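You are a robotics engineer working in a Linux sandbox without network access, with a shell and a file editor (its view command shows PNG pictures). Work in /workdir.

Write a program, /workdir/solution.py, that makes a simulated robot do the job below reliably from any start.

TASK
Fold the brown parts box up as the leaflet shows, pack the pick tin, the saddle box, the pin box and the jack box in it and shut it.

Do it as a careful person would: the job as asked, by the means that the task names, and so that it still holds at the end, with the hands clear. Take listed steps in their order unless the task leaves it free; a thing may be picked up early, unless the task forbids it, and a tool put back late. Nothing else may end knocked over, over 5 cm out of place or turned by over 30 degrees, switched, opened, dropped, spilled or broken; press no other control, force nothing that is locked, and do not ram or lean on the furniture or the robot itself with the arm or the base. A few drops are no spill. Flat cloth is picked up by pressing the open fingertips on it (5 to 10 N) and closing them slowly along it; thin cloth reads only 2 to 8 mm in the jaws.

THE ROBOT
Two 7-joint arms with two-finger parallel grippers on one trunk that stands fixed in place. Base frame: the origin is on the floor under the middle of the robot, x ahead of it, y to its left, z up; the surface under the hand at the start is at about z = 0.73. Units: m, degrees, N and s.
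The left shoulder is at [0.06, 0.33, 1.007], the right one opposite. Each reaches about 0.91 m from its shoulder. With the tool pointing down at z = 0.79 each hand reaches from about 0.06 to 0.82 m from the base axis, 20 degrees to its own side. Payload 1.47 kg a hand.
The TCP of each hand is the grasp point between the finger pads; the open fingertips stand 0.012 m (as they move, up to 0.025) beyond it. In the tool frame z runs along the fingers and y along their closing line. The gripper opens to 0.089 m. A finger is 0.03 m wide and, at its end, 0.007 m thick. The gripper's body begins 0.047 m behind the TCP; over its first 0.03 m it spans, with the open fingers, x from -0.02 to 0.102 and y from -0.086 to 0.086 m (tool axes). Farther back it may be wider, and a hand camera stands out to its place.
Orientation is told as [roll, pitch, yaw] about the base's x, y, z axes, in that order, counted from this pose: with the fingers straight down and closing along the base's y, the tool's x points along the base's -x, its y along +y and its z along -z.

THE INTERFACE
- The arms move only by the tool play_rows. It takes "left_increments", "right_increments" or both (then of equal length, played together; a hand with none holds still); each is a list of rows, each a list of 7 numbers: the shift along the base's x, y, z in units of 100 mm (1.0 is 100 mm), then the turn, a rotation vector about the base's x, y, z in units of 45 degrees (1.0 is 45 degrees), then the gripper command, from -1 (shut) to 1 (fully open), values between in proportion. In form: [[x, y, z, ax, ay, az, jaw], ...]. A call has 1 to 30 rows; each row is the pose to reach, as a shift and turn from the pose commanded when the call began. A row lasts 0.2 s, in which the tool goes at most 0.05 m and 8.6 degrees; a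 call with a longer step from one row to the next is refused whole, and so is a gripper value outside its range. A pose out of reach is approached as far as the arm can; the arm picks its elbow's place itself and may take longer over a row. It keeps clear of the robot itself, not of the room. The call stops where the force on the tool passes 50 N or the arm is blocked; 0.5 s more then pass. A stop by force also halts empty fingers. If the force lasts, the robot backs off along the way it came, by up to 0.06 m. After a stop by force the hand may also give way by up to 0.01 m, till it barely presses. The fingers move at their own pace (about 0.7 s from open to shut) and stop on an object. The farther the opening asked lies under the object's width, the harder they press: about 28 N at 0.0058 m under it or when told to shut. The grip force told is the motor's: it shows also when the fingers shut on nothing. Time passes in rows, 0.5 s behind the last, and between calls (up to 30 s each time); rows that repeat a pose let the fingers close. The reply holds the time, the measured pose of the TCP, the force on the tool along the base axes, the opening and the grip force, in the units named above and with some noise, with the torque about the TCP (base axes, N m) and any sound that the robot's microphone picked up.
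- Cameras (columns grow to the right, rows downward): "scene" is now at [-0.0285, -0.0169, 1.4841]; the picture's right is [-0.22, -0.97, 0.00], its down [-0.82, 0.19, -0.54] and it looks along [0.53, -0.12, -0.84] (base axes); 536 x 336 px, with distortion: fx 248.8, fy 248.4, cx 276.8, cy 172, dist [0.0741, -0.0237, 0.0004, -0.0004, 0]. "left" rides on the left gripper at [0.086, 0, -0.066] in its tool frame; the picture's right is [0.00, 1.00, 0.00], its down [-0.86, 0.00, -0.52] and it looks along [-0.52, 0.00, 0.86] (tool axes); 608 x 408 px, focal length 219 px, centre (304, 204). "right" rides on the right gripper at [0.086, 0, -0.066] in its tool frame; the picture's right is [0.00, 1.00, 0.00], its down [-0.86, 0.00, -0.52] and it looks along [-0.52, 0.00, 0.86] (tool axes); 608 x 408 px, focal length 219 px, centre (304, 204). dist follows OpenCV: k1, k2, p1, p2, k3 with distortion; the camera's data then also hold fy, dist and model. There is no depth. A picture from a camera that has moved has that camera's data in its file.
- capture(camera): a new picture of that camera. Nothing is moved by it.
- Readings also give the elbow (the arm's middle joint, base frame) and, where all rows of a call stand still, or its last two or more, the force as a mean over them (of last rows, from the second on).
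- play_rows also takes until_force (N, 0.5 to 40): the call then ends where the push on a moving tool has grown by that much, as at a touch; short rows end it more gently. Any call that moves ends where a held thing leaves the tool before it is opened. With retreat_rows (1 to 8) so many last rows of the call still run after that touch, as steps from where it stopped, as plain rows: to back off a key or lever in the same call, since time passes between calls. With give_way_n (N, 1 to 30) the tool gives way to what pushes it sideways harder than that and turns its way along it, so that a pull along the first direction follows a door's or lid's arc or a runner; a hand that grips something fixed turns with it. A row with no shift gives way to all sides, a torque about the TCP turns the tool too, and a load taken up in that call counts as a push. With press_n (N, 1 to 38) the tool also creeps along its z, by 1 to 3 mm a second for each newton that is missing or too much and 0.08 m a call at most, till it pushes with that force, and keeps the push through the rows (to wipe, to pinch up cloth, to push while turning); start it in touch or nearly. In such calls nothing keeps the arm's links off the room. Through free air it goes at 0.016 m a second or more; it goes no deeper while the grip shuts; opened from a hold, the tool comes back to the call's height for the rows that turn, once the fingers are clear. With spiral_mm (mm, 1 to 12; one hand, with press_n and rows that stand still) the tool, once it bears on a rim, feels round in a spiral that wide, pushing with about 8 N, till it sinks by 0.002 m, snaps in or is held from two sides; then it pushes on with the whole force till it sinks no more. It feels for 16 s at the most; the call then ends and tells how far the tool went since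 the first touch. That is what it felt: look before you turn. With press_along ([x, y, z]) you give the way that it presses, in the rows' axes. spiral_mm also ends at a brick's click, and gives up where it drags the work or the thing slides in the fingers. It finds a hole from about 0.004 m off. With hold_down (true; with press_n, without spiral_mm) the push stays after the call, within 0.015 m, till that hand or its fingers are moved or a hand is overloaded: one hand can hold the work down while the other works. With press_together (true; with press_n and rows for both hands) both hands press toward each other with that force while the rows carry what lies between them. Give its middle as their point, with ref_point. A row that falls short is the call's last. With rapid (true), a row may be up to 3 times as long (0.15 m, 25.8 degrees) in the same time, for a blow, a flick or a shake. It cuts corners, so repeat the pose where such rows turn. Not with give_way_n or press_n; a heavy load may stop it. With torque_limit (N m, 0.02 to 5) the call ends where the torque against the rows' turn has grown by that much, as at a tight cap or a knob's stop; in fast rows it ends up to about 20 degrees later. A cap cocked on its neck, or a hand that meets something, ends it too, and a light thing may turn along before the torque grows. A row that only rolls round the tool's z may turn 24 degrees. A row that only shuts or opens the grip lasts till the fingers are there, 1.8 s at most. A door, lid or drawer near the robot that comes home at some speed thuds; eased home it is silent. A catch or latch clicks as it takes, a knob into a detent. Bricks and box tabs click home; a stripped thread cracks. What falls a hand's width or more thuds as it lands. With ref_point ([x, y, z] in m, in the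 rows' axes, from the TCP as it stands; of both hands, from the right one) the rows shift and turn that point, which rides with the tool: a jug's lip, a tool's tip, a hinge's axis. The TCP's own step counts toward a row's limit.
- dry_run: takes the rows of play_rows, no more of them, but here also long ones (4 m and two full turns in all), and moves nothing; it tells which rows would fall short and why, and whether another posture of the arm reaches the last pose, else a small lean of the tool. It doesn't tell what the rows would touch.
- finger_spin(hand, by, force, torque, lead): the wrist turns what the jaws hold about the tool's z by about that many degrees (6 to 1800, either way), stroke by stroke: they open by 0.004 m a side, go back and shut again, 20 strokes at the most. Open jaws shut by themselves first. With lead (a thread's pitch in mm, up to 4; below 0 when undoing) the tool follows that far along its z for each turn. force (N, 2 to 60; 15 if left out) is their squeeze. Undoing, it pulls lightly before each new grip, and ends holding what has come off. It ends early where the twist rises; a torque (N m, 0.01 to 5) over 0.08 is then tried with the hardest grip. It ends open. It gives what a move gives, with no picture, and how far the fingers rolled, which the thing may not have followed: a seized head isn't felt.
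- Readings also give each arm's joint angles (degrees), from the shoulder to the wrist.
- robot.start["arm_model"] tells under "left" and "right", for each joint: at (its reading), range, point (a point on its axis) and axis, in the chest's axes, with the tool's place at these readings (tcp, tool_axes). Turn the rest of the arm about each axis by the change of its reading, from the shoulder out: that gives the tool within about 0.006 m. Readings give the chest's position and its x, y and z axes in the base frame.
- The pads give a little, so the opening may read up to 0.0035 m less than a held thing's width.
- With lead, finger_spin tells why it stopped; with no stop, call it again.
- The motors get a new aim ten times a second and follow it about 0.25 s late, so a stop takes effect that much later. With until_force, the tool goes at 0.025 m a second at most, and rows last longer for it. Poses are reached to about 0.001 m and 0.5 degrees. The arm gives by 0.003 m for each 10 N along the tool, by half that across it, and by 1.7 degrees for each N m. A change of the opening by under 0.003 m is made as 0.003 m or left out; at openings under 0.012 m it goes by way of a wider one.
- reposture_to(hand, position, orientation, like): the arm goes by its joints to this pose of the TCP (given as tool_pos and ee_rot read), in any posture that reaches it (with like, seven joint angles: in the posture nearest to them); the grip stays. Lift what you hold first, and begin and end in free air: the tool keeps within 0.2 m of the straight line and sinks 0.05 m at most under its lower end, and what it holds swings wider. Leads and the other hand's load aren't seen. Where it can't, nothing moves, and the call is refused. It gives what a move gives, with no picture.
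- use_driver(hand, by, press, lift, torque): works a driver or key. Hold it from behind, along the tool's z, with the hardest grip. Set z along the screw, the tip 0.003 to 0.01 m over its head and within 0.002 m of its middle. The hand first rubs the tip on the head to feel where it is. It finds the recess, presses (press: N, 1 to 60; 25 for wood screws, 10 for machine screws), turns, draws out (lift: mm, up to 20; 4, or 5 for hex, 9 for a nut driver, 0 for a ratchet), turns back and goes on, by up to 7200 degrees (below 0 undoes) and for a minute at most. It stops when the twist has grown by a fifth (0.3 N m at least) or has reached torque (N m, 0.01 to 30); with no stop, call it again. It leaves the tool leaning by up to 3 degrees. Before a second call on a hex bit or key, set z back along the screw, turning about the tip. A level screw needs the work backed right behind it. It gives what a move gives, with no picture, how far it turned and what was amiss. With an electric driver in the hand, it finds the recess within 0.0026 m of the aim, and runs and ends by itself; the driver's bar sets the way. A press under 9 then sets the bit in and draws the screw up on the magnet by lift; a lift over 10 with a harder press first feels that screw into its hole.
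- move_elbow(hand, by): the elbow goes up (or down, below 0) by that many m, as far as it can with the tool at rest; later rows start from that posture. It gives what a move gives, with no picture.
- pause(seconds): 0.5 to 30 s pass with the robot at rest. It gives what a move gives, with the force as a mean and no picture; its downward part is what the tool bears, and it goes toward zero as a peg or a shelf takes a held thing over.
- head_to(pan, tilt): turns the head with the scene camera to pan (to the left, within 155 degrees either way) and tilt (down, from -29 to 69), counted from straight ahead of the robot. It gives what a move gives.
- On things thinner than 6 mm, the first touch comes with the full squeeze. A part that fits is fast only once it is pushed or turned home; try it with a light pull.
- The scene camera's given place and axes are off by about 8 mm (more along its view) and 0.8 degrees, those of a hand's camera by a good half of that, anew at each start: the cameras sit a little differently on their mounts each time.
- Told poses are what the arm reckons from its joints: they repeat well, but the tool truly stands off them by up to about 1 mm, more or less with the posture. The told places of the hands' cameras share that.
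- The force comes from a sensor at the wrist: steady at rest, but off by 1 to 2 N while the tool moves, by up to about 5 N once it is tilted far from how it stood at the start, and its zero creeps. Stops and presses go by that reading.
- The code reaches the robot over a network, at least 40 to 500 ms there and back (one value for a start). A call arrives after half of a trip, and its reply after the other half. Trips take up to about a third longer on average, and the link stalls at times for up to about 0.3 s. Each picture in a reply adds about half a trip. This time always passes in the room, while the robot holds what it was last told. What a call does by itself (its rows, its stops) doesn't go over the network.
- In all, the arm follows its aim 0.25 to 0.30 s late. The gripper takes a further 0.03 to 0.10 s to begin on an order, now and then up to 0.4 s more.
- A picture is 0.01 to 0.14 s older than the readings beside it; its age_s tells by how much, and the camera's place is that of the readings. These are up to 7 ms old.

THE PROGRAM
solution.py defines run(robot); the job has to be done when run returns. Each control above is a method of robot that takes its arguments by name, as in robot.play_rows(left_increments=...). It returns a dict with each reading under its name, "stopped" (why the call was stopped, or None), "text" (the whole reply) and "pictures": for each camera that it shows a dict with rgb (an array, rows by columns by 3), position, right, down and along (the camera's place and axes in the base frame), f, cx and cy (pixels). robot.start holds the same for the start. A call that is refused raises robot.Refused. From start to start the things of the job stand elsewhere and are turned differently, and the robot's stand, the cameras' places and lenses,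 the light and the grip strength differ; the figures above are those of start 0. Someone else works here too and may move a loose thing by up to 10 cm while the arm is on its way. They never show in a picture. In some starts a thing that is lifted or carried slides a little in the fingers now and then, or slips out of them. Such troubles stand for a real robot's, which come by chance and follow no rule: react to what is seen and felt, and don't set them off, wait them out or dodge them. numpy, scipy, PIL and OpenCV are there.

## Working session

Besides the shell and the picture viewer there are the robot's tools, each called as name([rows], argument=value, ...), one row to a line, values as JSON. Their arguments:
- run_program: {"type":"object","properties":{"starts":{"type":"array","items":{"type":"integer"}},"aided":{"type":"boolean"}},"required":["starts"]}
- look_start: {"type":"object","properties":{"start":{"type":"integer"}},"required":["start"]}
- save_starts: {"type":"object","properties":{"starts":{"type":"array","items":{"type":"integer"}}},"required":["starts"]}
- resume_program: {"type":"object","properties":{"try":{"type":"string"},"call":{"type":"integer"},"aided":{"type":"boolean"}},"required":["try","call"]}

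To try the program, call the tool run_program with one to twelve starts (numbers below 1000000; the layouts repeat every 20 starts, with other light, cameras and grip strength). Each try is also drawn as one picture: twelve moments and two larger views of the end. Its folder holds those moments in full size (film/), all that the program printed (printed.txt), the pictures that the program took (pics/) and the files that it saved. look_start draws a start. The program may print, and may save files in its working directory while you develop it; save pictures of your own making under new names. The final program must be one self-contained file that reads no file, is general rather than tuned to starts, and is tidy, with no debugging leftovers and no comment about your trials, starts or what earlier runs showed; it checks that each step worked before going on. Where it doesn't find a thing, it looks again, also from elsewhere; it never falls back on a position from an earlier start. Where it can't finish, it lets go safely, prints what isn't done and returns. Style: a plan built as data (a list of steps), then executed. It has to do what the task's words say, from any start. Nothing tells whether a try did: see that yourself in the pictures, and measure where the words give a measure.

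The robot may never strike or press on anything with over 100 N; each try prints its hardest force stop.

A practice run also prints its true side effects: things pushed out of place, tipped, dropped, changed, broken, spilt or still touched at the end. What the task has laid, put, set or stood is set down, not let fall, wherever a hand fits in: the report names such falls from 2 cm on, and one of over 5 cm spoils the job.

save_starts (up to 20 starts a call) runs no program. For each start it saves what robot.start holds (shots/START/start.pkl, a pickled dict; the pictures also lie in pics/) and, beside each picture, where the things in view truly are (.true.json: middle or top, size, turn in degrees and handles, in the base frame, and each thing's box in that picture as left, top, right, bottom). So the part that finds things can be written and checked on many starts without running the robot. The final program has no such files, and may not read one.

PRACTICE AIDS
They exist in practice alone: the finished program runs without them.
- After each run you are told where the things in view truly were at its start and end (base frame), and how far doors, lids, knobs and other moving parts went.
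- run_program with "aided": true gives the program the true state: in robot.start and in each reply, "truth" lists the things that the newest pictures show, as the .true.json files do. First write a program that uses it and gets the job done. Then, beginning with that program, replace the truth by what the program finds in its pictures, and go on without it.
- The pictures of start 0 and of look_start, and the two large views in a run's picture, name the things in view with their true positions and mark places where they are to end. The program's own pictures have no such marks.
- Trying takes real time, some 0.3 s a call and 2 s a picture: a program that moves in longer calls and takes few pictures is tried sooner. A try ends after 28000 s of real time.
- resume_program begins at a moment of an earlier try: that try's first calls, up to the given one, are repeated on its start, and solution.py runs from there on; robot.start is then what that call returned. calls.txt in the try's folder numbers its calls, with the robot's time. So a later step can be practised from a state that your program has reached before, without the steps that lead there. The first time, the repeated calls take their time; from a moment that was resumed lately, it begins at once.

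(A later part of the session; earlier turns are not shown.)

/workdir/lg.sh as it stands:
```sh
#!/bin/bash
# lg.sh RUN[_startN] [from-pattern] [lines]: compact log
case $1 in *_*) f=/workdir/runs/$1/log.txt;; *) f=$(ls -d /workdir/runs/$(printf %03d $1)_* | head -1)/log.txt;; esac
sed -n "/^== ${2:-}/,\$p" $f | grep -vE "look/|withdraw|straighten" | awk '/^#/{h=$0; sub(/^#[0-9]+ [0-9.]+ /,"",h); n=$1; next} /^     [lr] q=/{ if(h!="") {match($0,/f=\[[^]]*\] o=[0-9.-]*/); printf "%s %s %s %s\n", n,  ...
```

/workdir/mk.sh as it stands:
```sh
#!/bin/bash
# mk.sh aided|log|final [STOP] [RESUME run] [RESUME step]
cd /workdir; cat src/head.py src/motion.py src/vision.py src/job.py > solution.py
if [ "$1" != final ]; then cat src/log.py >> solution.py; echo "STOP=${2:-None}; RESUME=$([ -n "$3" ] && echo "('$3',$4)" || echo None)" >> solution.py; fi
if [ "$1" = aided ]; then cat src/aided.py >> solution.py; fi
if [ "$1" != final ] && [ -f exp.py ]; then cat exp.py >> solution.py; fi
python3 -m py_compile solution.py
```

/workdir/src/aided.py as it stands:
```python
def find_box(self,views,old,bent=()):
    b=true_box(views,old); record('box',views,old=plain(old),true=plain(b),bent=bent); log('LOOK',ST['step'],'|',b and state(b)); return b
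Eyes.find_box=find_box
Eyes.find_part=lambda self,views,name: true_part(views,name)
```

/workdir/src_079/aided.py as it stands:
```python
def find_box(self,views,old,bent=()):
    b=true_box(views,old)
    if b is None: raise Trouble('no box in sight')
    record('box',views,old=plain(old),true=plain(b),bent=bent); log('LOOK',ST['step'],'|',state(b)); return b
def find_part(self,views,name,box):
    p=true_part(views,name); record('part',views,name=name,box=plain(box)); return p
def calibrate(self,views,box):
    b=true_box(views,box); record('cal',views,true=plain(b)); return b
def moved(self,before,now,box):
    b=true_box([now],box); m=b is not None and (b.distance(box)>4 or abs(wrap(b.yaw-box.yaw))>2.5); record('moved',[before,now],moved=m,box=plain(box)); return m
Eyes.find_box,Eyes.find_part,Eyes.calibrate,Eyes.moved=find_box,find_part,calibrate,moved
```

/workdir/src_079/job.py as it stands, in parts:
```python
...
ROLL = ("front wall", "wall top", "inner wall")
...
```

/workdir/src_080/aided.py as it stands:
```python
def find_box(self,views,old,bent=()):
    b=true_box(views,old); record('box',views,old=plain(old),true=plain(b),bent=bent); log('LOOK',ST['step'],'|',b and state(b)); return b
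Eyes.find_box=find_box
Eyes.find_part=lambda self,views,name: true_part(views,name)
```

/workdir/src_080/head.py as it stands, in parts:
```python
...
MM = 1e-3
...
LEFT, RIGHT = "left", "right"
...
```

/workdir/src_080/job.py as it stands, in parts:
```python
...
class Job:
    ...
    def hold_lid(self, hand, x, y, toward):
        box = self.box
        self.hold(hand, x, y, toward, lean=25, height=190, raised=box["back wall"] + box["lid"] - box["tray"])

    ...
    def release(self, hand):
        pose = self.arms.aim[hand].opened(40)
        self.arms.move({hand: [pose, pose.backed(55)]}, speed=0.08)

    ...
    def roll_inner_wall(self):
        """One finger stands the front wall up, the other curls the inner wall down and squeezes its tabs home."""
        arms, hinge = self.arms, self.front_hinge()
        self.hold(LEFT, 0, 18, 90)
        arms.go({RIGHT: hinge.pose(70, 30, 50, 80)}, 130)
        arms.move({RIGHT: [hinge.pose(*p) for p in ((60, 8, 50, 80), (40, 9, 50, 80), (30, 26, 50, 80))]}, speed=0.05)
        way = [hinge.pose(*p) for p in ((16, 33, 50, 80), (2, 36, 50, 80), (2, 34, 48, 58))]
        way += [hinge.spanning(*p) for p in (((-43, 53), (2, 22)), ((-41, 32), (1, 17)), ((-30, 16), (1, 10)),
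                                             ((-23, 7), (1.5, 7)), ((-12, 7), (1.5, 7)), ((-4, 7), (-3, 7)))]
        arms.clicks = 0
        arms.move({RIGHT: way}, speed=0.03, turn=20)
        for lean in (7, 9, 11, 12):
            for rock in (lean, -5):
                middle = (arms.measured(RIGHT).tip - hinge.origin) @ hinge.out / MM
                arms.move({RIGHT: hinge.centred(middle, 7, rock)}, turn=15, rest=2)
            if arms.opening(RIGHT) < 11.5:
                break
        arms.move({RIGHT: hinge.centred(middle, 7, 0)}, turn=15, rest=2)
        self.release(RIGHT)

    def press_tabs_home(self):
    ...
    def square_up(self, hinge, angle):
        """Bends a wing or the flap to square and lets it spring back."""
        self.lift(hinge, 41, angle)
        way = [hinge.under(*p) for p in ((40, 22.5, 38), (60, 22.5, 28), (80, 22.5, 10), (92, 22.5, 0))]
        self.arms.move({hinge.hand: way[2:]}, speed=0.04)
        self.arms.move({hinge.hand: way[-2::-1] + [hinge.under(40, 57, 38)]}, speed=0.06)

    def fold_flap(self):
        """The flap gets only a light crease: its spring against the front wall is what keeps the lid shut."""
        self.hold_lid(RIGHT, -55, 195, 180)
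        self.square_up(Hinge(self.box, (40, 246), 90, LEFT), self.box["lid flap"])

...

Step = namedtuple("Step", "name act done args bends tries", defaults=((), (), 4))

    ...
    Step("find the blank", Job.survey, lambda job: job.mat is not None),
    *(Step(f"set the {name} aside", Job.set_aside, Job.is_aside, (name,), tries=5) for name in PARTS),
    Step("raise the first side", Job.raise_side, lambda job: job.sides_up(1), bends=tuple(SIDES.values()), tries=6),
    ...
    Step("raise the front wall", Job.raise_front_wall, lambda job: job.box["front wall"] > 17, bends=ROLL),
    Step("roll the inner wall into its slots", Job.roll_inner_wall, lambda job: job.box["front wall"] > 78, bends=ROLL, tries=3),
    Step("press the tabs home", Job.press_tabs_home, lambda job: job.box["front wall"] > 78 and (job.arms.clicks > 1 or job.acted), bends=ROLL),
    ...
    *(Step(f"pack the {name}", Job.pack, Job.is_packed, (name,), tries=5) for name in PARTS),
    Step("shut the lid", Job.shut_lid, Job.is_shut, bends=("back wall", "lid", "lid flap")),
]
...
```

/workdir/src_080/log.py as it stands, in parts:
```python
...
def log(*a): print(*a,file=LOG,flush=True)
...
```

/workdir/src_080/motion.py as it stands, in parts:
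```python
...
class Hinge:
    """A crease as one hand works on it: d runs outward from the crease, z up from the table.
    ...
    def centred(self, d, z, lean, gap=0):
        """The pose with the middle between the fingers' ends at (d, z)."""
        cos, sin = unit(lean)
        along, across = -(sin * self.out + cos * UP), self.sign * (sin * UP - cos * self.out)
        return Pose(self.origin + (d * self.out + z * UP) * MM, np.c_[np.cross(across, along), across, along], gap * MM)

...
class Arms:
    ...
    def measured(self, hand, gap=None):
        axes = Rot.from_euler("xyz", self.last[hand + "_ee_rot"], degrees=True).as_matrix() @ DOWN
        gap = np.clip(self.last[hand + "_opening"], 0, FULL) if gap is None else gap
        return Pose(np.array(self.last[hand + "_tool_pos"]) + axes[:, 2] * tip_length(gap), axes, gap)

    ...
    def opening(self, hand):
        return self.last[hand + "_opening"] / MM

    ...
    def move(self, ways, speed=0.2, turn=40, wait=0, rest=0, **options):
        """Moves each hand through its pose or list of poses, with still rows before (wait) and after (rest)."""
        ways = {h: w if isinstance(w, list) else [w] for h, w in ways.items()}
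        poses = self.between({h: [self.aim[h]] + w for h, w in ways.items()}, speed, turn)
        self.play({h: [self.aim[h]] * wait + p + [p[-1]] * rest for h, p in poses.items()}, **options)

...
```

```bash
cd /workdir && grep -A2 -E "^#(30[789]|31[0-8]|37[3-9]|38[01]) " runs/080_start3/log.txt | cut -c1-200 | grep -v "^--"; echo; grep -A3 -E "^#(11[5-9]|13[3-7]) " runs/080_start0/log.txt | cut -c1-260 | grep -v "^--"
```

```text
#307 584.0 hold_lid/hold/approach/go   
     r q=[57, 30, 3, 114, -48, 32, -80] p=[384.5, 136.2, 773.4] f=[-0.5, -0.5, -0.2] o=0.0 
#309 586.0 fold_flap/hold_lid/hold   
     r q=[58, 32, 2, 114, -49, 30, -78] p=[384.8, 138.4, 761.0] f=[-4.7, -9.5, 24.6] o=0.0 
#310 587.0 fold_flap/hold_lid/hold   
     r q=[58, 32, 1, 114, -50, 29, -77] p=[384.6, 137.9, 761.1] f=[1.1, 0.5, 18.8] o=0.0 
#311 588.2 fold_flap/hold_lid/hold ['press_n', 'press_along', 'hold_down']  
     r q=[58, 32, 1, 114, -50, 29, -77] p=[384.6, 138.0, 761.0] f=[-1.0, -3.2, 26.4] o=0.0 
#312 590.2 square_up/lift/pry/go   
     l q=[-18, 17, 30, 136, 1, 28, 9] p=[488.5, 213.9, 775.4] f=[-0.5, 0.0, 1.1] o=49.9 
#313 591.6 fold_flap/square_up/lift/pry   
     l q=[-16, 20, 28, 136, -1, 25, 11] p=[489.2, 213.9, 756.5] f=[-2.8, 1.7, 8.2] o=50.7 
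#314 592.4 fold_flap/square_up/lift/pry   
     l q=[-16, 20, 28, 136, -1, 25, 12] p=[489.2, 213.0, 756.8] f=[-2.5, 1.7, 7.5] o=50.3 
#315 597.4 fold_flap/square_up/lift/pry ['press_n', 'press_along']  
     l q=[-45, 25, 54, 136, 32, 28, -23] p=[489.1, 169.4, 793.8] f=[-1.1, 0.7, 2.0] o=49.9 
#316 599.8 fold_flap/square_up/lift/pry   
     l q=[-54, 26, 52, 135, 32, 36, -31] p=[489.7, 240.0, 791.3] f=[-0.8, 0.6, 2.0] o=40.6 
#317 601.2 fold_flap/square_up/lift/slip_under   
     l q=[-51, 31, 49, 134, 30, 32, -31] p=[489.7, 239.4, 763.7] f=[-0.9, 0.9, 2.0] o=30.0 
#318 602.5 fold_flap/square_up/lift/slip_under   
     l q=[-49, 31, 50, 135, 30, 30, -30] p=[490.0, 223.5, 763.5] f=[-1.0, 2.8, 2.2] o=30.0 
#319 604.1 fold_flap/square_up/lift   
#373 718.1 hold_lid/hold/approach/go   
     r q=[37, 34, 27, 112, -60, 44, -67] p=[379.9, 130.8, 773.3] f=[-0.2, -0.4, 0.1] o=0.0 
#375 720.2 fold_flap/hold_lid/hold   
     r q=[38, 35, 26, 111, -61, 44, -65] p=[380.8, 131.5, 760.9] f=[-4.9, -11.2, 26.4] o=0.0 
#376 721.2 fold_flap/hold_lid/hold   
     r q=[38, 35, 26, 112, -62, 42, -64] p=[380.8, 131.1, 761.1] f=[1.8, 2.1, 18.8] o=0.0 
#377 722.4 fold_flap/hold_lid/hold ['press_n', 'press_along', 'hold_down']  
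     r q=[38, 35, 26, 112, -63, 42, -64] p=[380.8, 131.1, 760.9] f=[0.3, -0.9, 26.0] o=0.0 
#378 725.1 square_up/lift/pry/go   
     l q=[-4, 17, 19, 133, 7, 30, 0] p=[495.2, 192.5, 776.7] f=[-0.3, 0.1, 1.6] o=49.5 
#379 726.5 fold_flap/square_up/lift/pry   
     l q=[-4, 20, 18, 133, 6, 27, 0] p=[494.9, 192.6, 757.0] f=[-1.4, 0.9, 6.3] o=49.5 
#380 727.3 fold_flap/square_up/lift/pry   
     l q=[-3, 20, 18, 133, 6, 27, 1] p=[494.7, 191.3, 757.2] f=[-1.2, 2.0, 5.0] o=49.9 
#381 732.3 fold_flap/square_up/lift/pry ['press_n', 'press_along']  
     l q=[-26, 21, 35, 130, 37, 39, -32] p=[494.6, 173.8, 797.7] f=[-1.3, 9.7, 8.7] o=50.7 
     T FL=54 [410, -60, 775, -11.0, 39]

#115 199.8 raise_side/hold ['press_n', 'press_along', 'hold_down']  
     l q=[16, 18, 24, 140, 30, 13, 99] p=[403.8, 24.5, 759.8] f=[-0.2, -0.7, 25.7] o=0.0 
#116 202.6 raise_side/lift/pry/go   
     r q=[4, 9, 27, 146, 11, 21, 22] p=[400.1, -104.0, 776.0] f=[0.2, -0.3, -0.1] o=49.7 
#117 204.1 raise_side/lift/pry   
     r q=[6, 13, 25, 146, 7, 18, 24] p=[400.7, -104.7, 757.1] f=[-1.9, -2.3, 8.8] o=50.4 
#118 204.8 raise_side/lift/pry   
     r q=[6, 13, 25, 146, 7, 18, 24] p=[401.0, -103.4, 757.6] f=[-0.8, -3.0, 5.8] o=50.4 
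#119 207.7 raise_side/lift/pry ['press_n', 'press_along'] stopped in row 12 (left hand): the force on the tool passed its limit at 50 N (the readings are from after the stop); the commanded pose is now the measured one 
     l q=[16, 18, 24, 140, 30, 13, 99] p=[403.3, 26.3, 760.6] f=[0.0, 1.5, 4.1] o=0.0 
     r q=[6, 14, 26, 145, 8, 18, 25] p=[402.0, -93.6, 758.1] f=[-0.1, -0.6, 0.1] o=49.7 {'stops so far': '1, the hardest at 50 N'}
#120 209.3 let_go   
#133 227.3 raise_side/hold ['press_n', 'press_along', 'hold_down']  
     l q=[19, 18, 21, 140, 33, 14, 96] p=[404.1, 27.7, 759.8] f=[-0.3, -0.5, 25.6] o=0.0 {'stops so far': '1, the hardest at 50 N'}
#134 230.1 raise_side/lift/pry/go   
     r q=[7, 10, 24, 145, 10, 22, 22] p=[400.8, -100.5, 775.8] f=[0.6, 0.4, 0.0] o=49.7 {'stops so far': '1, the hardest at 50 N'}
#135 231.5 raise_side/lift/pry   
     r q=[9, 13, 22, 145, 8, 18, 25] p=[401.2, -101.2, 756.8] f=[-2.9, -2.3, 8.8] o=50.4 {'stops so far': '1, the hardest at 50 N'}
#136 232.3 raise_side/lift/pry   
     r q=[9, 13, 22, 145, 7, 18, 25] p=[401.2, -99.5, 757.5] f=[-0.9, -2.9, 6.0] o=50.4 {'stops so far': '1, the hardest at 50 N'}
#137 237.9 raise_side/lift/pry ['press_n', 'press_along']  
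     r q=[-22, 8, 50, 146, 66, 26, -32] p=[401.9, -83.1, 802.2] f=[-3.8, -12.4, 8.7] o=51.2 {'stops so far': '1, the hardest at 50 N'}
     T RS=49 [405, 25, 731, -91.0, 0]
#138 239.7 raise_side/lift/pry   
```

```bash
cd /workdir; for r in 074_start9 077_start2 077_start4 077_start6 078_start8 078_start10 078_start15 078_start16 078_start18 080_start0 080_start3; do echo -n "$r: "; grep "^LOOK" runs/$r/log.txt | sed 's/^LOOK //; s/ |.*//' | uniq -c | awk '$1>1{printf "%s; ", $0}' | tr -s ' '; echo; sed -n '/^== roll/,/^== fold the back wall/p' runs/$r/log.txt | grep -E "^     T|HEARD|^==" | cut -c1-60 | sed 's/\[.*//' | tr -s ' ' | tr '\n' '|'; echo; done
```

```text
074_start9:  2 find the blank; 2 set the jack box aside; 2 raise the first side; 
== roll the inner wall into its slots (after call 287)| T FW=43 | T LS=90 RS=90 LFE=90 RFE=90 FW=89 WT=96 IW=63 | T WT=85 IW=80 | T LFE=92 RFE=92 FW=91 WT=79 IW=86 | T LFE=90 RFE=90 WT=70 IW=105 | T WT=72 IW=109 | T WT=76 IW=103 |== press the tabs home (after call 307)| HEARD | T WT=81 IW=98 |== fold the back wall up (after call 315)|
077_start2:  2 find the blank; 2 raise the first side; 2 pack the saddle box; 
== roll the inner wall into its slots (after call 252)| T FW=41 | T LS=91 RS=91 LFE=90 RFE=90 FW=89 WT=96 IW=63 | T WT=94 IW=66 | T LFE=92 RFE=92 FW=91 WT=87 IW=73 | T LFE=90 RFE=90 WT=72 IW=100 | T IW=109 | T WT=76 IW=103 |== press the tabs home (after call 273)| HEARD | T WT=81 IW=98 |== fold the back wall up (after call 283)|
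077_start4:  2 find the blank; 2 pack the pick tin; 
== roll the inner wall into its slots (after call 241)| T FW=41 | T LS=90 RS=90 LFE=90 RFE=90 FW=90 WT=70 IW=110 | T IW=108 | T WT=75 IW=105 |== press the tabs home (after call 259)| HEARD | T WT=80 IW=99 |== fold the back wall up (after call 267)|
077_start6:  2 find the blank; 2 set the pin box aside; 2 raise the first side; 
== roll the inner wall into its slots (after call 266)| T FW=42 | T LS=90 RS=90 LFE=90 RFE=90 FW=90 WT=70 IW=110 | HEARD | T WT=80 IW=101 |== press the tabs home (after call 284)|== fold the back wall up (after call 284)|
078_start8:  2 find the blank; 
== roll the inner wall into its slots (after call 242)| T FW=41 | T LS=90 RS=90 LFE=90 RFE=90 FW=90 WT=70 IW=110 | T WT=68 | T WT=77 IW=103 | T WT=75 IW=106 |== press the tabs home (after call 261)| HEARD | T WT=81 IW=98 |== fold the back wall up (after call 270)|
078_start10:  2 find the blank; 5 raise the first side; 
== roll the inner wall into its slots (after call 315)| T FW=44 | T LS=90 RS=90 LFE=90 RFE=90 FW=90 WT=70 IW=110 | T IW=108 | T WT=76 IW=104 | T WT=75 IW=106 | T IW=104 |== press the tabs home (after call 333)| HEARD | T WT=82 IW=97 |== fold the back wall up (after call 341)|
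078_start15:  2 find the blank; 
== roll the inner wall into its slots (after call 239)| T FW=42 | T LS=90 RS=90 LFE=90 RFE=90 FW=90 WT=71 IW=109 | HEARD | T WT=80 IW=101 |== press the tabs home (after call 257)|== fold the back wall up (after call 257)|
078_start16:  2 find the blank; 2 set the pin box aside; 
== roll the inner wall into its slots (after call 244)| T FW=42 | T LS=91 RS=91 LFE=90 RFE=90 FW=89 WT=95 IW=64 | T WT=82 IW=84 | T LFE=92 RFE=92 FW=91 WT=76 IW=90 | T LFE=90 RFE=90 WT=69 IW=106 | T WT=77 IW=103 | T IW=101 |== press the tabs home (after call 264)| HEARD | T WT=85 IW=94 |== fold the back wall up (after call 273)|
078_start18:  2 find the blank; 2 pack the jack box; 
== roll the inner wall into its slots (after call 239)| T FW=42 | T LS=91 RS=91 LFE=90 RFE=90 FW=89 WT=94 IW=66 | T WT=78 IW=91 | T LFE=92 RFE=92 FW=91 WT=73 IW=96 | T LFE=90 RFE=90 WT=71 IW=108 | HEARD | T WT=81 IW=100 |== press the tabs home (after call 260)|== fold the back wall up (after call 260)|
080_start0:  2 find the blank; 2 raise the second side; 2 roll the inner wall into its slots; 2 pack the pick tin; 
== roll the inner wall into its slots (after call 262)| T FW=40 | T LS=90 RS=90 LFE=90 RFE=90 FW=90 WT=65 IW=115 | T WT=63 | T WT=72 IW=108 | T WT=70 IW=110 | T LS=88 RS=87 LFE=86 RFE=85 FW=51 WT=42 IW=64 | T RS=88 LFE=90 RFE=90 FW=90 WT=68 IW=112 | T WT=66 | T WT=73 IW=107 | T WT=71 IW=109 |== press the tabs home (after call 300)| HEARD | T WT=80 IW=99 |== fold the back wall up (after call 309)|
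080_start3:  2 find the blank; 2 set the jack box aside; 4 fold the lid's flap; 2 fold the right lid wing; 
== roll the inner wall into its slots (after call 256)| T FW=42 | T LS=90 RS=90 LFE=90 RFE=90 FW=90 WT=71 IW=109 | T WT=79 IW=102 |== press the tabs home (after call 275)| HEARD | T WT=81 IW=98 |== fold the back wall up (after call 285)|
```

```bash
cd /workdir && python3 - <<'E'
s=open('src/job.py').read()
s=s.replace('''        arms.move({RIGHT: hinge.centred(middle, 7, 0)}, turn=15, rest=2)
        self.release(RIGHT)
''','''        arms.move({RIGHT: hinge.centred(middle, -1, -2)}, speed=0.02, turn=15, rest=2)
        arms.move({RIGHT: [hinge.centred(middle, -1, -2, 16), hinge.centred(middle, 7, 0, 24)]}, speed=0.04)
        self.release(RIGHT)
''')
s=s.replace('''        self.hold_lid(RIGHT, -55, 195, 180)
        self.square_up(Hinge(self.box, (40, 246), 90, LEFT)''','''        self.hold_lid(RIGHT, -30, 195, 180)
        self.square_up(Hinge(self.box, (18, 246), 90, LEFT)''')
s=s.replace('bends=("back wall", "lid", "lid flap")','bends=("back wall", "lid")')
open('src/job.py','w').write(s)
E
./mk.sh log 15 080_start0 13
```

```text
(no output)
```

resume_program(try="080_start0", call=262, aided=true)

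```text
start 0: the program ran to its end; ended at 543 s after 35 calls; force stops 1, the hardest at 50 N; side effects: none; picture: runs/081_start0/film.png
truly, at the start (base frame, m): brown parts box middle [0.424, 0.0, 0.731], turned -104.0 degrees; pick tin middle [0.458, -0.197, 0.738], turned 12.0 degrees; brown parts box inside top [0.425, -0.001, 0.733], turned -104.0 degrees; saddle box middle [0.362, -0.173, 0.738], turned 10.0 degrees; pin box middle [0.55, -0.21, 0.738], turned -13.0 degrees; jack box middle [0.416, -0.293, 0.739], turned -17.0 degrees; brown parts box left side middle [0.45, 0.108, 0.731], turned to 0.0 degrees (shut 90.0, open 0.0); brown parts box left back ear middle [0.541, 0.085, 0.731], turned to 0.0 degrees (shut 90.0, open 0.0); brown parts box back wall middle [0.515, -0.022, 0.731], turned to -0.0 degrees (shut 90.0, open 0.0); brown parts box left front ear middle [0.358, 0.13, 0.731], turned to -0.0 degrees (shut 90.0, open 0.0); brown parts box front wall middle [0.332, 0.022, 0.731], turned to -0.0 degrees (shut 90.0, open 0.0); brown parts box wall top middle [0.305, 0.029, 0.731], turned to -0.0 degrees (shut 90.0, open 0.0); thumb nut middle [0.508, -0.572, 0.896], turned -90.0 degrees; brown parts box left lid wing middle [0.627, 0.053, 0.731], turned to 0.0 degrees (shut 90.0, open 0.0); brown parts box lid middle [0.601, -0.044, 0.731], turned to -0.0 degrees (shut 90.0, open 0.0); brown parts box right side middle [0.397, -0.108, 0.731], turned to 0.0 degrees (shut 90.0, open 0.0)
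truly, at the end (base frame, m): brown parts box middle [0.442, 0.025, 0.732], turned -1.0 degrees; pick tin middle [0.45, -0.377, 0.738], turned 90.0 degrees; brown parts box inside top [0.442, 0.026, 0.733], turned -1.0 degrees; saddle box middle [0.35, -0.351, 0.738], turned 88.0 degrees; pin box middle [0.368, -0.423, 0.738], turned -1.0 degrees; jack box middle [0.349, -0.516, 0.739], turned 0.0 degrees; brown parts box wall top middle [0.441, -0.041, 0.781], turned to 81.2 degrees (shut 90.0, open 0.0); brown parts box lid flap middle [0.447, 0.291, 0.731], turned to -0.0 degrees (shut 90.0, open 0.0); brown parts box right lid wing middle [0.546, 0.208, 0.732], turned to 0.1 degrees (shut 90.0, open 0.0); brown parts box front wall middle [0.441, -0.045, 0.756], turned to 89.5 degrees (shut 90.0, open 0.0); brown parts box inner wall middle [0.441, -0.038, 0.757], turned to 97.8 degrees (shut 90.0, open 0.0); brown parts box lid middle [0.445, 0.207, 0.731], turned to 0.0 degrees (shut 90.0, open 0.0); brown parts box right side middle [0.529, 0.023, 0.756], turned to 90.4 degrees (shut 90.0, open 0.0); folded teal t-shirt middle [0.533, 0.533, 0.761], turned -89.0 degrees; brown parts box right back ear middle [0.502, 0.093, 0.756], turned to 82.4 degrees (shut 90.0, open 0.0); brown parts box left lid wing middle [0.345, 0.211, 0.732], turned to 0.3 degrees (shut 90.0, open 0.0)
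truly, parts that move: brown parts box left side turns from 90 (shut) to 0 (open) degrees: 0 at the start, 0 to 149.9 on the way, 90.5 at the end; brown parts box left back ear turns from 90 (shut) to 0 (open) degrees: 0 at the start, -34.1 to 150.3 on the way, 83.5 at the end; brown parts box back wall turns from 90 (shut) to 0 (open) degrees: -0 at the start, -0 to 0.6 on the way, -0 at the end; brown parts box left front ear turns from 90 (shut) to 0 (open) degrees: -0 at the start, -33.6 to 138.1 on the way, 89.6 at the end; brown parts box front wall turns from 90 (shut) to 0 (open) degrees: -0 at the start, -0 to 90.5 on the way, 89.5 at the end; brown parts box wall top turns from 90 (shut) to 0 (open) degrees: -0 at the start, -0 to 92.1 on the way, 81.2 at the end; brown parts box left lid wing turns from 90 (shut) to 0 (open) degrees: 0 at the start, 0 to 0.4 on the way, 0.3 at the end; brown parts box lid turns from 90 (shut) to 0 (open) degrees: -0 at the start, -0.1 to -0 on the way, 0 at the end
sim 543 calls 297
```

```bash
cd /workdir; ./lg.sh 081 "roll" 40; ./mk.sh log 18 080_start3 17
```

```text
./lg.sh: line 3: printf: 081: invalid octal number
ls: cannot access '/workdir/runs/000_*': No such file or directory
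sed: can't read /log.txt: No such file or directory
```

resume_program(try="080_start3", call=306, aided=true)

```text
start 3: the program ran to its end; ended at 624 s after 28 calls; force stops 0; side effects: none; picture: runs/082_start3/film.png
truly, at the start (base frame, m): brown parts box middle [0.387, 0.218, 0.731], turned -88.0 degrees; pick tin middle [0.485, -0.063, 0.738], turned -58.0 degrees; brown parts box inside top [0.389, 0.218, 0.733], turned -88.0 degrees; saddle box middle [0.35, -0.012, 0.738], turned 65.0 degrees; pin box middle [0.524, 0.032, 0.738], turned -9.0 degrees; jack box middle [0.635, -0.019, 0.739], turned 46.0 degrees; brown parts box left back ear middle [0.477, 0.332, 0.731], turned to 0.0 degrees (shut 90.0, open 0.0); brown parts box left side middle [0.383, 0.329, 0.731], turned to 0.0 degrees (shut 90.0, open 0.0); brown parts box left lid wing middle [0.569, 0.325, 0.731], turned to 0.0 degrees (shut 90.0, open 0.0); brown parts box back wall middle [0.481, 0.221, 0.731], turned to -0.0 degrees (shut 90.0, open 0.0); brown parts box lid middle [0.57, 0.224, 0.731], turned to -0.0 degrees (shut 90.0, open 0.0); brown parts box left front ear middle [0.289, 0.325, 0.731], turned to -0.0 degrees (shut 90.0, open 0.0); brown parts box front wall middle [0.294, 0.214, 0.731], turned to -0.0 degrees (shut 90.0, open 0.0); brown parts box lid flap middle [0.654, 0.227, 0.731], turned to 0.0 degrees (shut 90.0, open 0.0); brown parts box right back ear middle [0.485, 0.11, 0.731], turned to 0.0 degrees (shut 90.0, open 0.0); brown parts box wall top middle [0.266, 0.213, 0.731], turned to -0.0 degrees (shut 90.0, open 0.0)
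truly, at the end (base frame, m): brown parts box middle [0.447, -0.043, 0.778], turned 0.0 degrees; pick tin middle [0.45, -0.347, 0.738], turned 0.0 degrees; brown parts box inside top [0.447, -0.04, 0.778], turned 0.0 degrees; saddle box middle [0.35, -0.346, 0.738], turned 90.0 degrees; pin box middle [0.35, -0.437, 0.738], turned 1.0 degrees; jack box middle [0.35, -0.537, 0.739], turned 90.0 degrees; thumb nut middle [0.508, -0.472, 0.896], turned -90.0 degrees; thumb nut middle [0.564, -0.472, 0.896], turned -90.0 degrees; brown parts box front wall middle [0.447, -0.077, 0.844], turned to 89.5 degrees (shut 90.0, open 0.0); valve middle [0.536, -0.548, 0.833], turned -90.0 degrees; valve cage middle [0.536, -0.56, 0.855], turned -90.0 degrees; brown parts box inner wall middle [0.447, -0.071, 0.84], turned to 98.3 degrees (shut 90.0, open 0.0); brown parts box lid flap middle [0.449, 0.2, 0.745], turned to 42.1 degrees (shut 90.0, open 0.0); brown parts box wall top middle [0.447, -0.057, 0.86], turned to 80.8 degrees (shut 90.0, open 0.0); valve amp middle [0.562, -0.56, 0.814], turned -90.0 degrees; burnt valve middle [0.536, -0.606, 0.833], turned -90.0 degrees
truly, parts that move: brown parts box left back ear turns from 90 (shut) to 0 (open) degrees: 0 at the start, -34.8 to 149.6 on the way, 86 at the end; brown parts box left side turns from 90 (shut) to 0 (open) degrees: 0 at the start, 0 to 150.1 on the way, 89.6 at the end; brown parts box left lid wing turns from 90 (shut) to 0 (open) degrees: 0 at the start, 0 to 0.3 on the way, 0.3 at the end; brown parts box back wall turns from 90 (shut) to 0 (open) degrees: -0 at the start, -0.1 to 90.7 on the way, 42.7 at the end; brown parts box lid turns from 90 (shut) to 0 (open) degrees: -0 at the start,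 -0.1 to 0.1 on the way, -0 at the end; brown parts box left front ear turns from 90 (shut) to 0 (open) degrees: -0 at the start, -34.3 to 137.9 on the way, 89.6 at the end; brown parts box front wall turns from 90 (shut) to 0 (open) degrees: -0 at the start, -0 to 90.5 on the way, 89.5 at the end; brown parts box lid flap turns from 90 (shut) to 0 (open) degrees: 0 at the start, 0 to 85.9 on the way, 42.1 at the end
sim 624 calls 334
```

```bash
cd /workdir; ./lg.sh 082 "fold the lid" 60
```

```text
./lg.sh: line 3: printf: 082: invalid octal number
ls: cannot access '/workdir/runs/000_*': No such file or directory
sed: can't read /log.txt: No such file or directory
```

```bash
cd /workdir && ./lg.sh 81 "roll" 40; ./lg.sh 82 "fold the lid" 60; nproc; uptime
```

```text
== roll the inner wall into its slots (after call 268)
#269 roll_inner_wall/hold/approach/go    l f=[0.9, 0.3, 0.3] o=0.0
     T LS=80 LBE=84 [442, 22, 731, -1.0, 0]
#271 roll_inner_wall/hold    l f=[-6.0, 4.4, 26.6] o=0.0
#272 roll_inner_wall/hold    l f=[0.0, -0.8, 22.4] o=0.0
#273 roll_inner_wall/hold ['press_n', 'press_along', 'hold_down']   l f=[-1.0, -0.2, 26.4] o=0.0
#274 roll_inner_wall/go    r f=[0.5, 0.1, -0.3] o=80.0
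#275 roll_inner_wall    r f=[1.4, -0.3, -1.4] o=80.3
     T FW=40 [445, 21, 731, -1.0, 0]
#276 roll_inner_wall    r f=[2.8, -0.7, 0.0] o=9.2
     T LS=90 RS=90 LFE=90 RFE=90 FW=90 WT=63 IW=117 [445, 21, 731, -1.0, 0]
#277 roll_inner_wall    r f=[2.5, 3.0, 1.9] o=12.3
     T WT=61 [445, 21, 731, -1.0, 0]
#278 roll_inner_wall    r f=[-0.8, -6.0, 2.2] o=10.4
     T WT=71 IW=109 [445, 22, 732, -1.0, 0]
#279 roll_inner_wall    r f=[-6.1, -9.9, 19.2] o=9.6
#280 roll_inner_wall    r f=[0.5, 0.3, -0.1] o=24.1
#281 roll_inner_wall/release    r f=[0.6, -3.7, 0.0] o=39.6
LOOK roll the inner wall into its slots | (441,24,-1) LS=91 RS=90 LFE=81 RFE=81 FW=91 WT=60 IW=100 s0.95 | err -0.4,-0.7,-0.2 
== press the tabs home (after call 288)
#289 press_tabs_home/approach/go    r f=[0.9, 0.3, 0.0] o=0.0
#291 press_tabs_home    r f=[-3.1, -1.1, 13.7] o=0.0
     HEARD ['heard: click, click'] play_rows
     T WT=81 IW=98 [442, 25, 731, -1.0, 0]
LOOK press the tabs home | (442,24,-1) LFE=84 RFE=84 s0.97 | err -0.6,-0.8,-0.3 WT=81-23
== fold the lid's flap (after call 312)
#313 hold_lid/hold/approach/go    r f=[-0.1, -0.8, 0.2] o=0.0
     T LS=90 RS=89 LBE=86 RBE=86 BW=44 [449, -41, 779, 0.0, 43]
#315 fold_flap/hold_lid/hold    r f=[-5.6, -9.7, 24.2] o=0.0
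#316 fold_flap/hold_lid/hold    r f=[2.5, 0.8, 17.6] o=0.0
#317 fold_flap/hold_lid/hold ['press_n', 'press_along', 'hold_down']   r f=[-0.3, -3.7, 26.9] o=0.0
#318 square_up/lift/pry/go    l f=[-0.5, 0.1, 1.2] o=49.5
#319 fold_flap/square_up/lift/pry    l f=[-2.6, 2.0, 8.6] o=49.9
#320 fold_flap/square_up/lift/pry    l f=[-1.2, 1.8, 4.4] o=49.9
#321 fold_flap/square_up/lift/pry ['press_n', 'press_along']   l f=[-3.0, 9.5, 7.1] o=50.7
     T FL=50 [448, -41, 779, 0.0, 43]
#322 fold_flap/square_up/lift/pry    l f=[-0.6, 0.6, 2.0] o=39.8
     T FL=22 [448, -41, 779, 0.0, 43]
#323 fold_flap/square_up/lift/slip_under    l f=[-0.9, 0.8, 1.8] o=30.0
#324 fold_flap/square_up/lift/slip_under    l f=[-0.8, 0.8, 1.8] o=30.0
#325 fold_flap/square_up/lift    l f=[0.2, 3.3, 0.4] o=24.6
     T FL=55 [448, -41, 779, 0.0, 43]
#326 fold_flap/square_up    l f=[0.7, 2.3, 0.6] o=24.6
     T FL=86 [448, -41, 779, 0.0, 43]
#327 fold_flap/square_up    l f=[-0.8, 0.8, 1.9] o=24.2
     T FL=42 [448, -41, 779, 0.0, 43]
LOOK fold the lid's flap | (449,-60,-0) FL=42 s0.97 | err -0.2,1.1,-0.2 
2
 11:07:17 up  6:10,  0 users,  load average: 0.12, 0.05, 0.20
```

```bash
cd /workdir && python3 - <<'E'
s=open('src/job.py').read()
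s=s.replace('''            for rock in (lean, -5):
                middle = (arms.measured(RIGHT).tip - hinge.origin) @ hinge.out / MM
                arms.move({RIGHT: hinge.centred(middle, 7, rock)}, turn=15, rest=2)
            if arms.opening(RIGHT) < 11.5:
                break
        arms.move({RIGHT: hinge.centred(middle, -1, -2)}, speed=0.02, turn=15, rest=2)
        arms.move({RIGHT: [hinge.centred(middle, -1, -2, 16), hinge.centred(middle, 7, 0, 24)]}, speed=0.04)
''','''            for rock in (lean, -6):
                middle = (arms.measured(RIGHT).tip - hinge.origin) @ hinge.out / MM
                arms.move({RIGHT: hinge.centred(middle, 7, rock)}, turn=15, rest=2)
            if arms.clicks > 1:
                break
        arms.move({RIGHT: hinge.centred(middle, 7, 0)}, turn=15, rest=2)
''')
s=s.replace('''job.box["front wall"] > 78, bends=ROLL, tries=3)''','''job.box["front wall"] > 78, bends=ROLL)''')
s=s.replace('defaults=((), (), 4))','defaults=((), (), 5))').replace(", tries=5)",")").replace("tries=6","tries=8")
open('src/job.py','w').write(s)
E
sed -i 's/printf %03d \$1/printf %03d $((10#$1))/' lg.sh
cat > sm.sh <<'E'
#!/bin/bash
# sm.sh RUN: summary of each start
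for d in /workdir/runs/$(printf %03d $((10#$1)))_*; do echo -n "$(basename $d): "; grep "^LOOK" $d/log.txt | sed 's/^LOOK //; s/ |.*//' | uniq -c | awk '$1>1 && !/find the blank/ || $1>2 {printf "%s; ", $0}' | tr -s ' '; echo
grep -E "^(MOVED|TILT)|SEARCH|\| None|None err" $d/log.txt | grep -v "find the blank" | cut -c1-170
grep "^LOOK" $d/log.txt | awk -F'err ' '{split($2,a,/[, ]/); if (a[1]^2+a[2]^2>12) print}' | grep -v "find the blank" | cut -c1-170
grep -E "^CAL|^LOOK shut" $d/log.txt | cut -c1-170; done
E
chmod +x sm.sh; ./mk.sh log; tail -32 src/job.py | head -24
```

```text
    Step("turn the front to the right hand", Job.bring, Job.stands_at, ("walls",)),
    Step("fold the back ears in", Job.fold_ears, Job.ears_in, (1,), (EARS[-1, 1], EARS[1, 1])),
    Step("fold the front ears in", Job.fold_ears, Job.ears_in, (-1,), (EARS[-1, -1], EARS[1, -1])),
    Step("crease the wall top", Job.crease_wall_top, lambda job: job.curl() > 45, bends=ROLL),
    Step("raise the front wall", Job.raise_front_wall, lambda job: job.box["front wall"] > 17, bends=ROLL),
    Step("roll the inner wall into its slots", Job.roll_inner_wall, lambda job: job.box["front wall"] > 78, bends=ROLL),
    Step("press the tabs home", Job.press_tabs_home, lambda job: job.box["front wall"] > 78 and (job.arms.clicks > 1 or job.acted), bends=ROLL),
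    Step("fold the back wall up", Job.fold_back_wall, lambda job: job.box["back wall"] > 25, bends=("back wall", "tray")),
    Step("bring the flap to the left hand", Job.bring, Job.stands_at, ("flap",), ("tray",)),
    Step("fold the lid's flap", Job.fold_flap, lambda job: job.box["lid flap"] > 30, bends=("lid flap", "tray")),
    Step("turn the wings to the hands", Job.bring, Job.stands_at, ("wings",), ("tray",)),
    *(Step(f"fold the {name}", Job.fold_wing, lambda job, side: job.box[WINGS[side]] > 86.5, (side,), (name, "tray")) for side, name in WINGS.items()),
    Step("set the tray down", Job.set_tray_down, lambda job: not job.box.tipped, bends=("tray",)),
    Step("bring the tray to the parts", Job.bring, Job.stands_at, ("packing",)),
    Step("make sure of the tabs", Job.press_tabs_home, lambda job: job.box["front wall"] > 78 and job.acted, bends=ROLL),
    *(Step(f"pack the {name}", Job.pack, Job.is_packed, (name,)) for name in PARTS),
    Step("shut the lid", Job.shut_lid, Job.is_shut, bends=("back wall", "lid")),
]


def run(robot):
    job = Job(robot)
    for index, step in enumerate(PLAN):
        if not job.carry_out(step):
```

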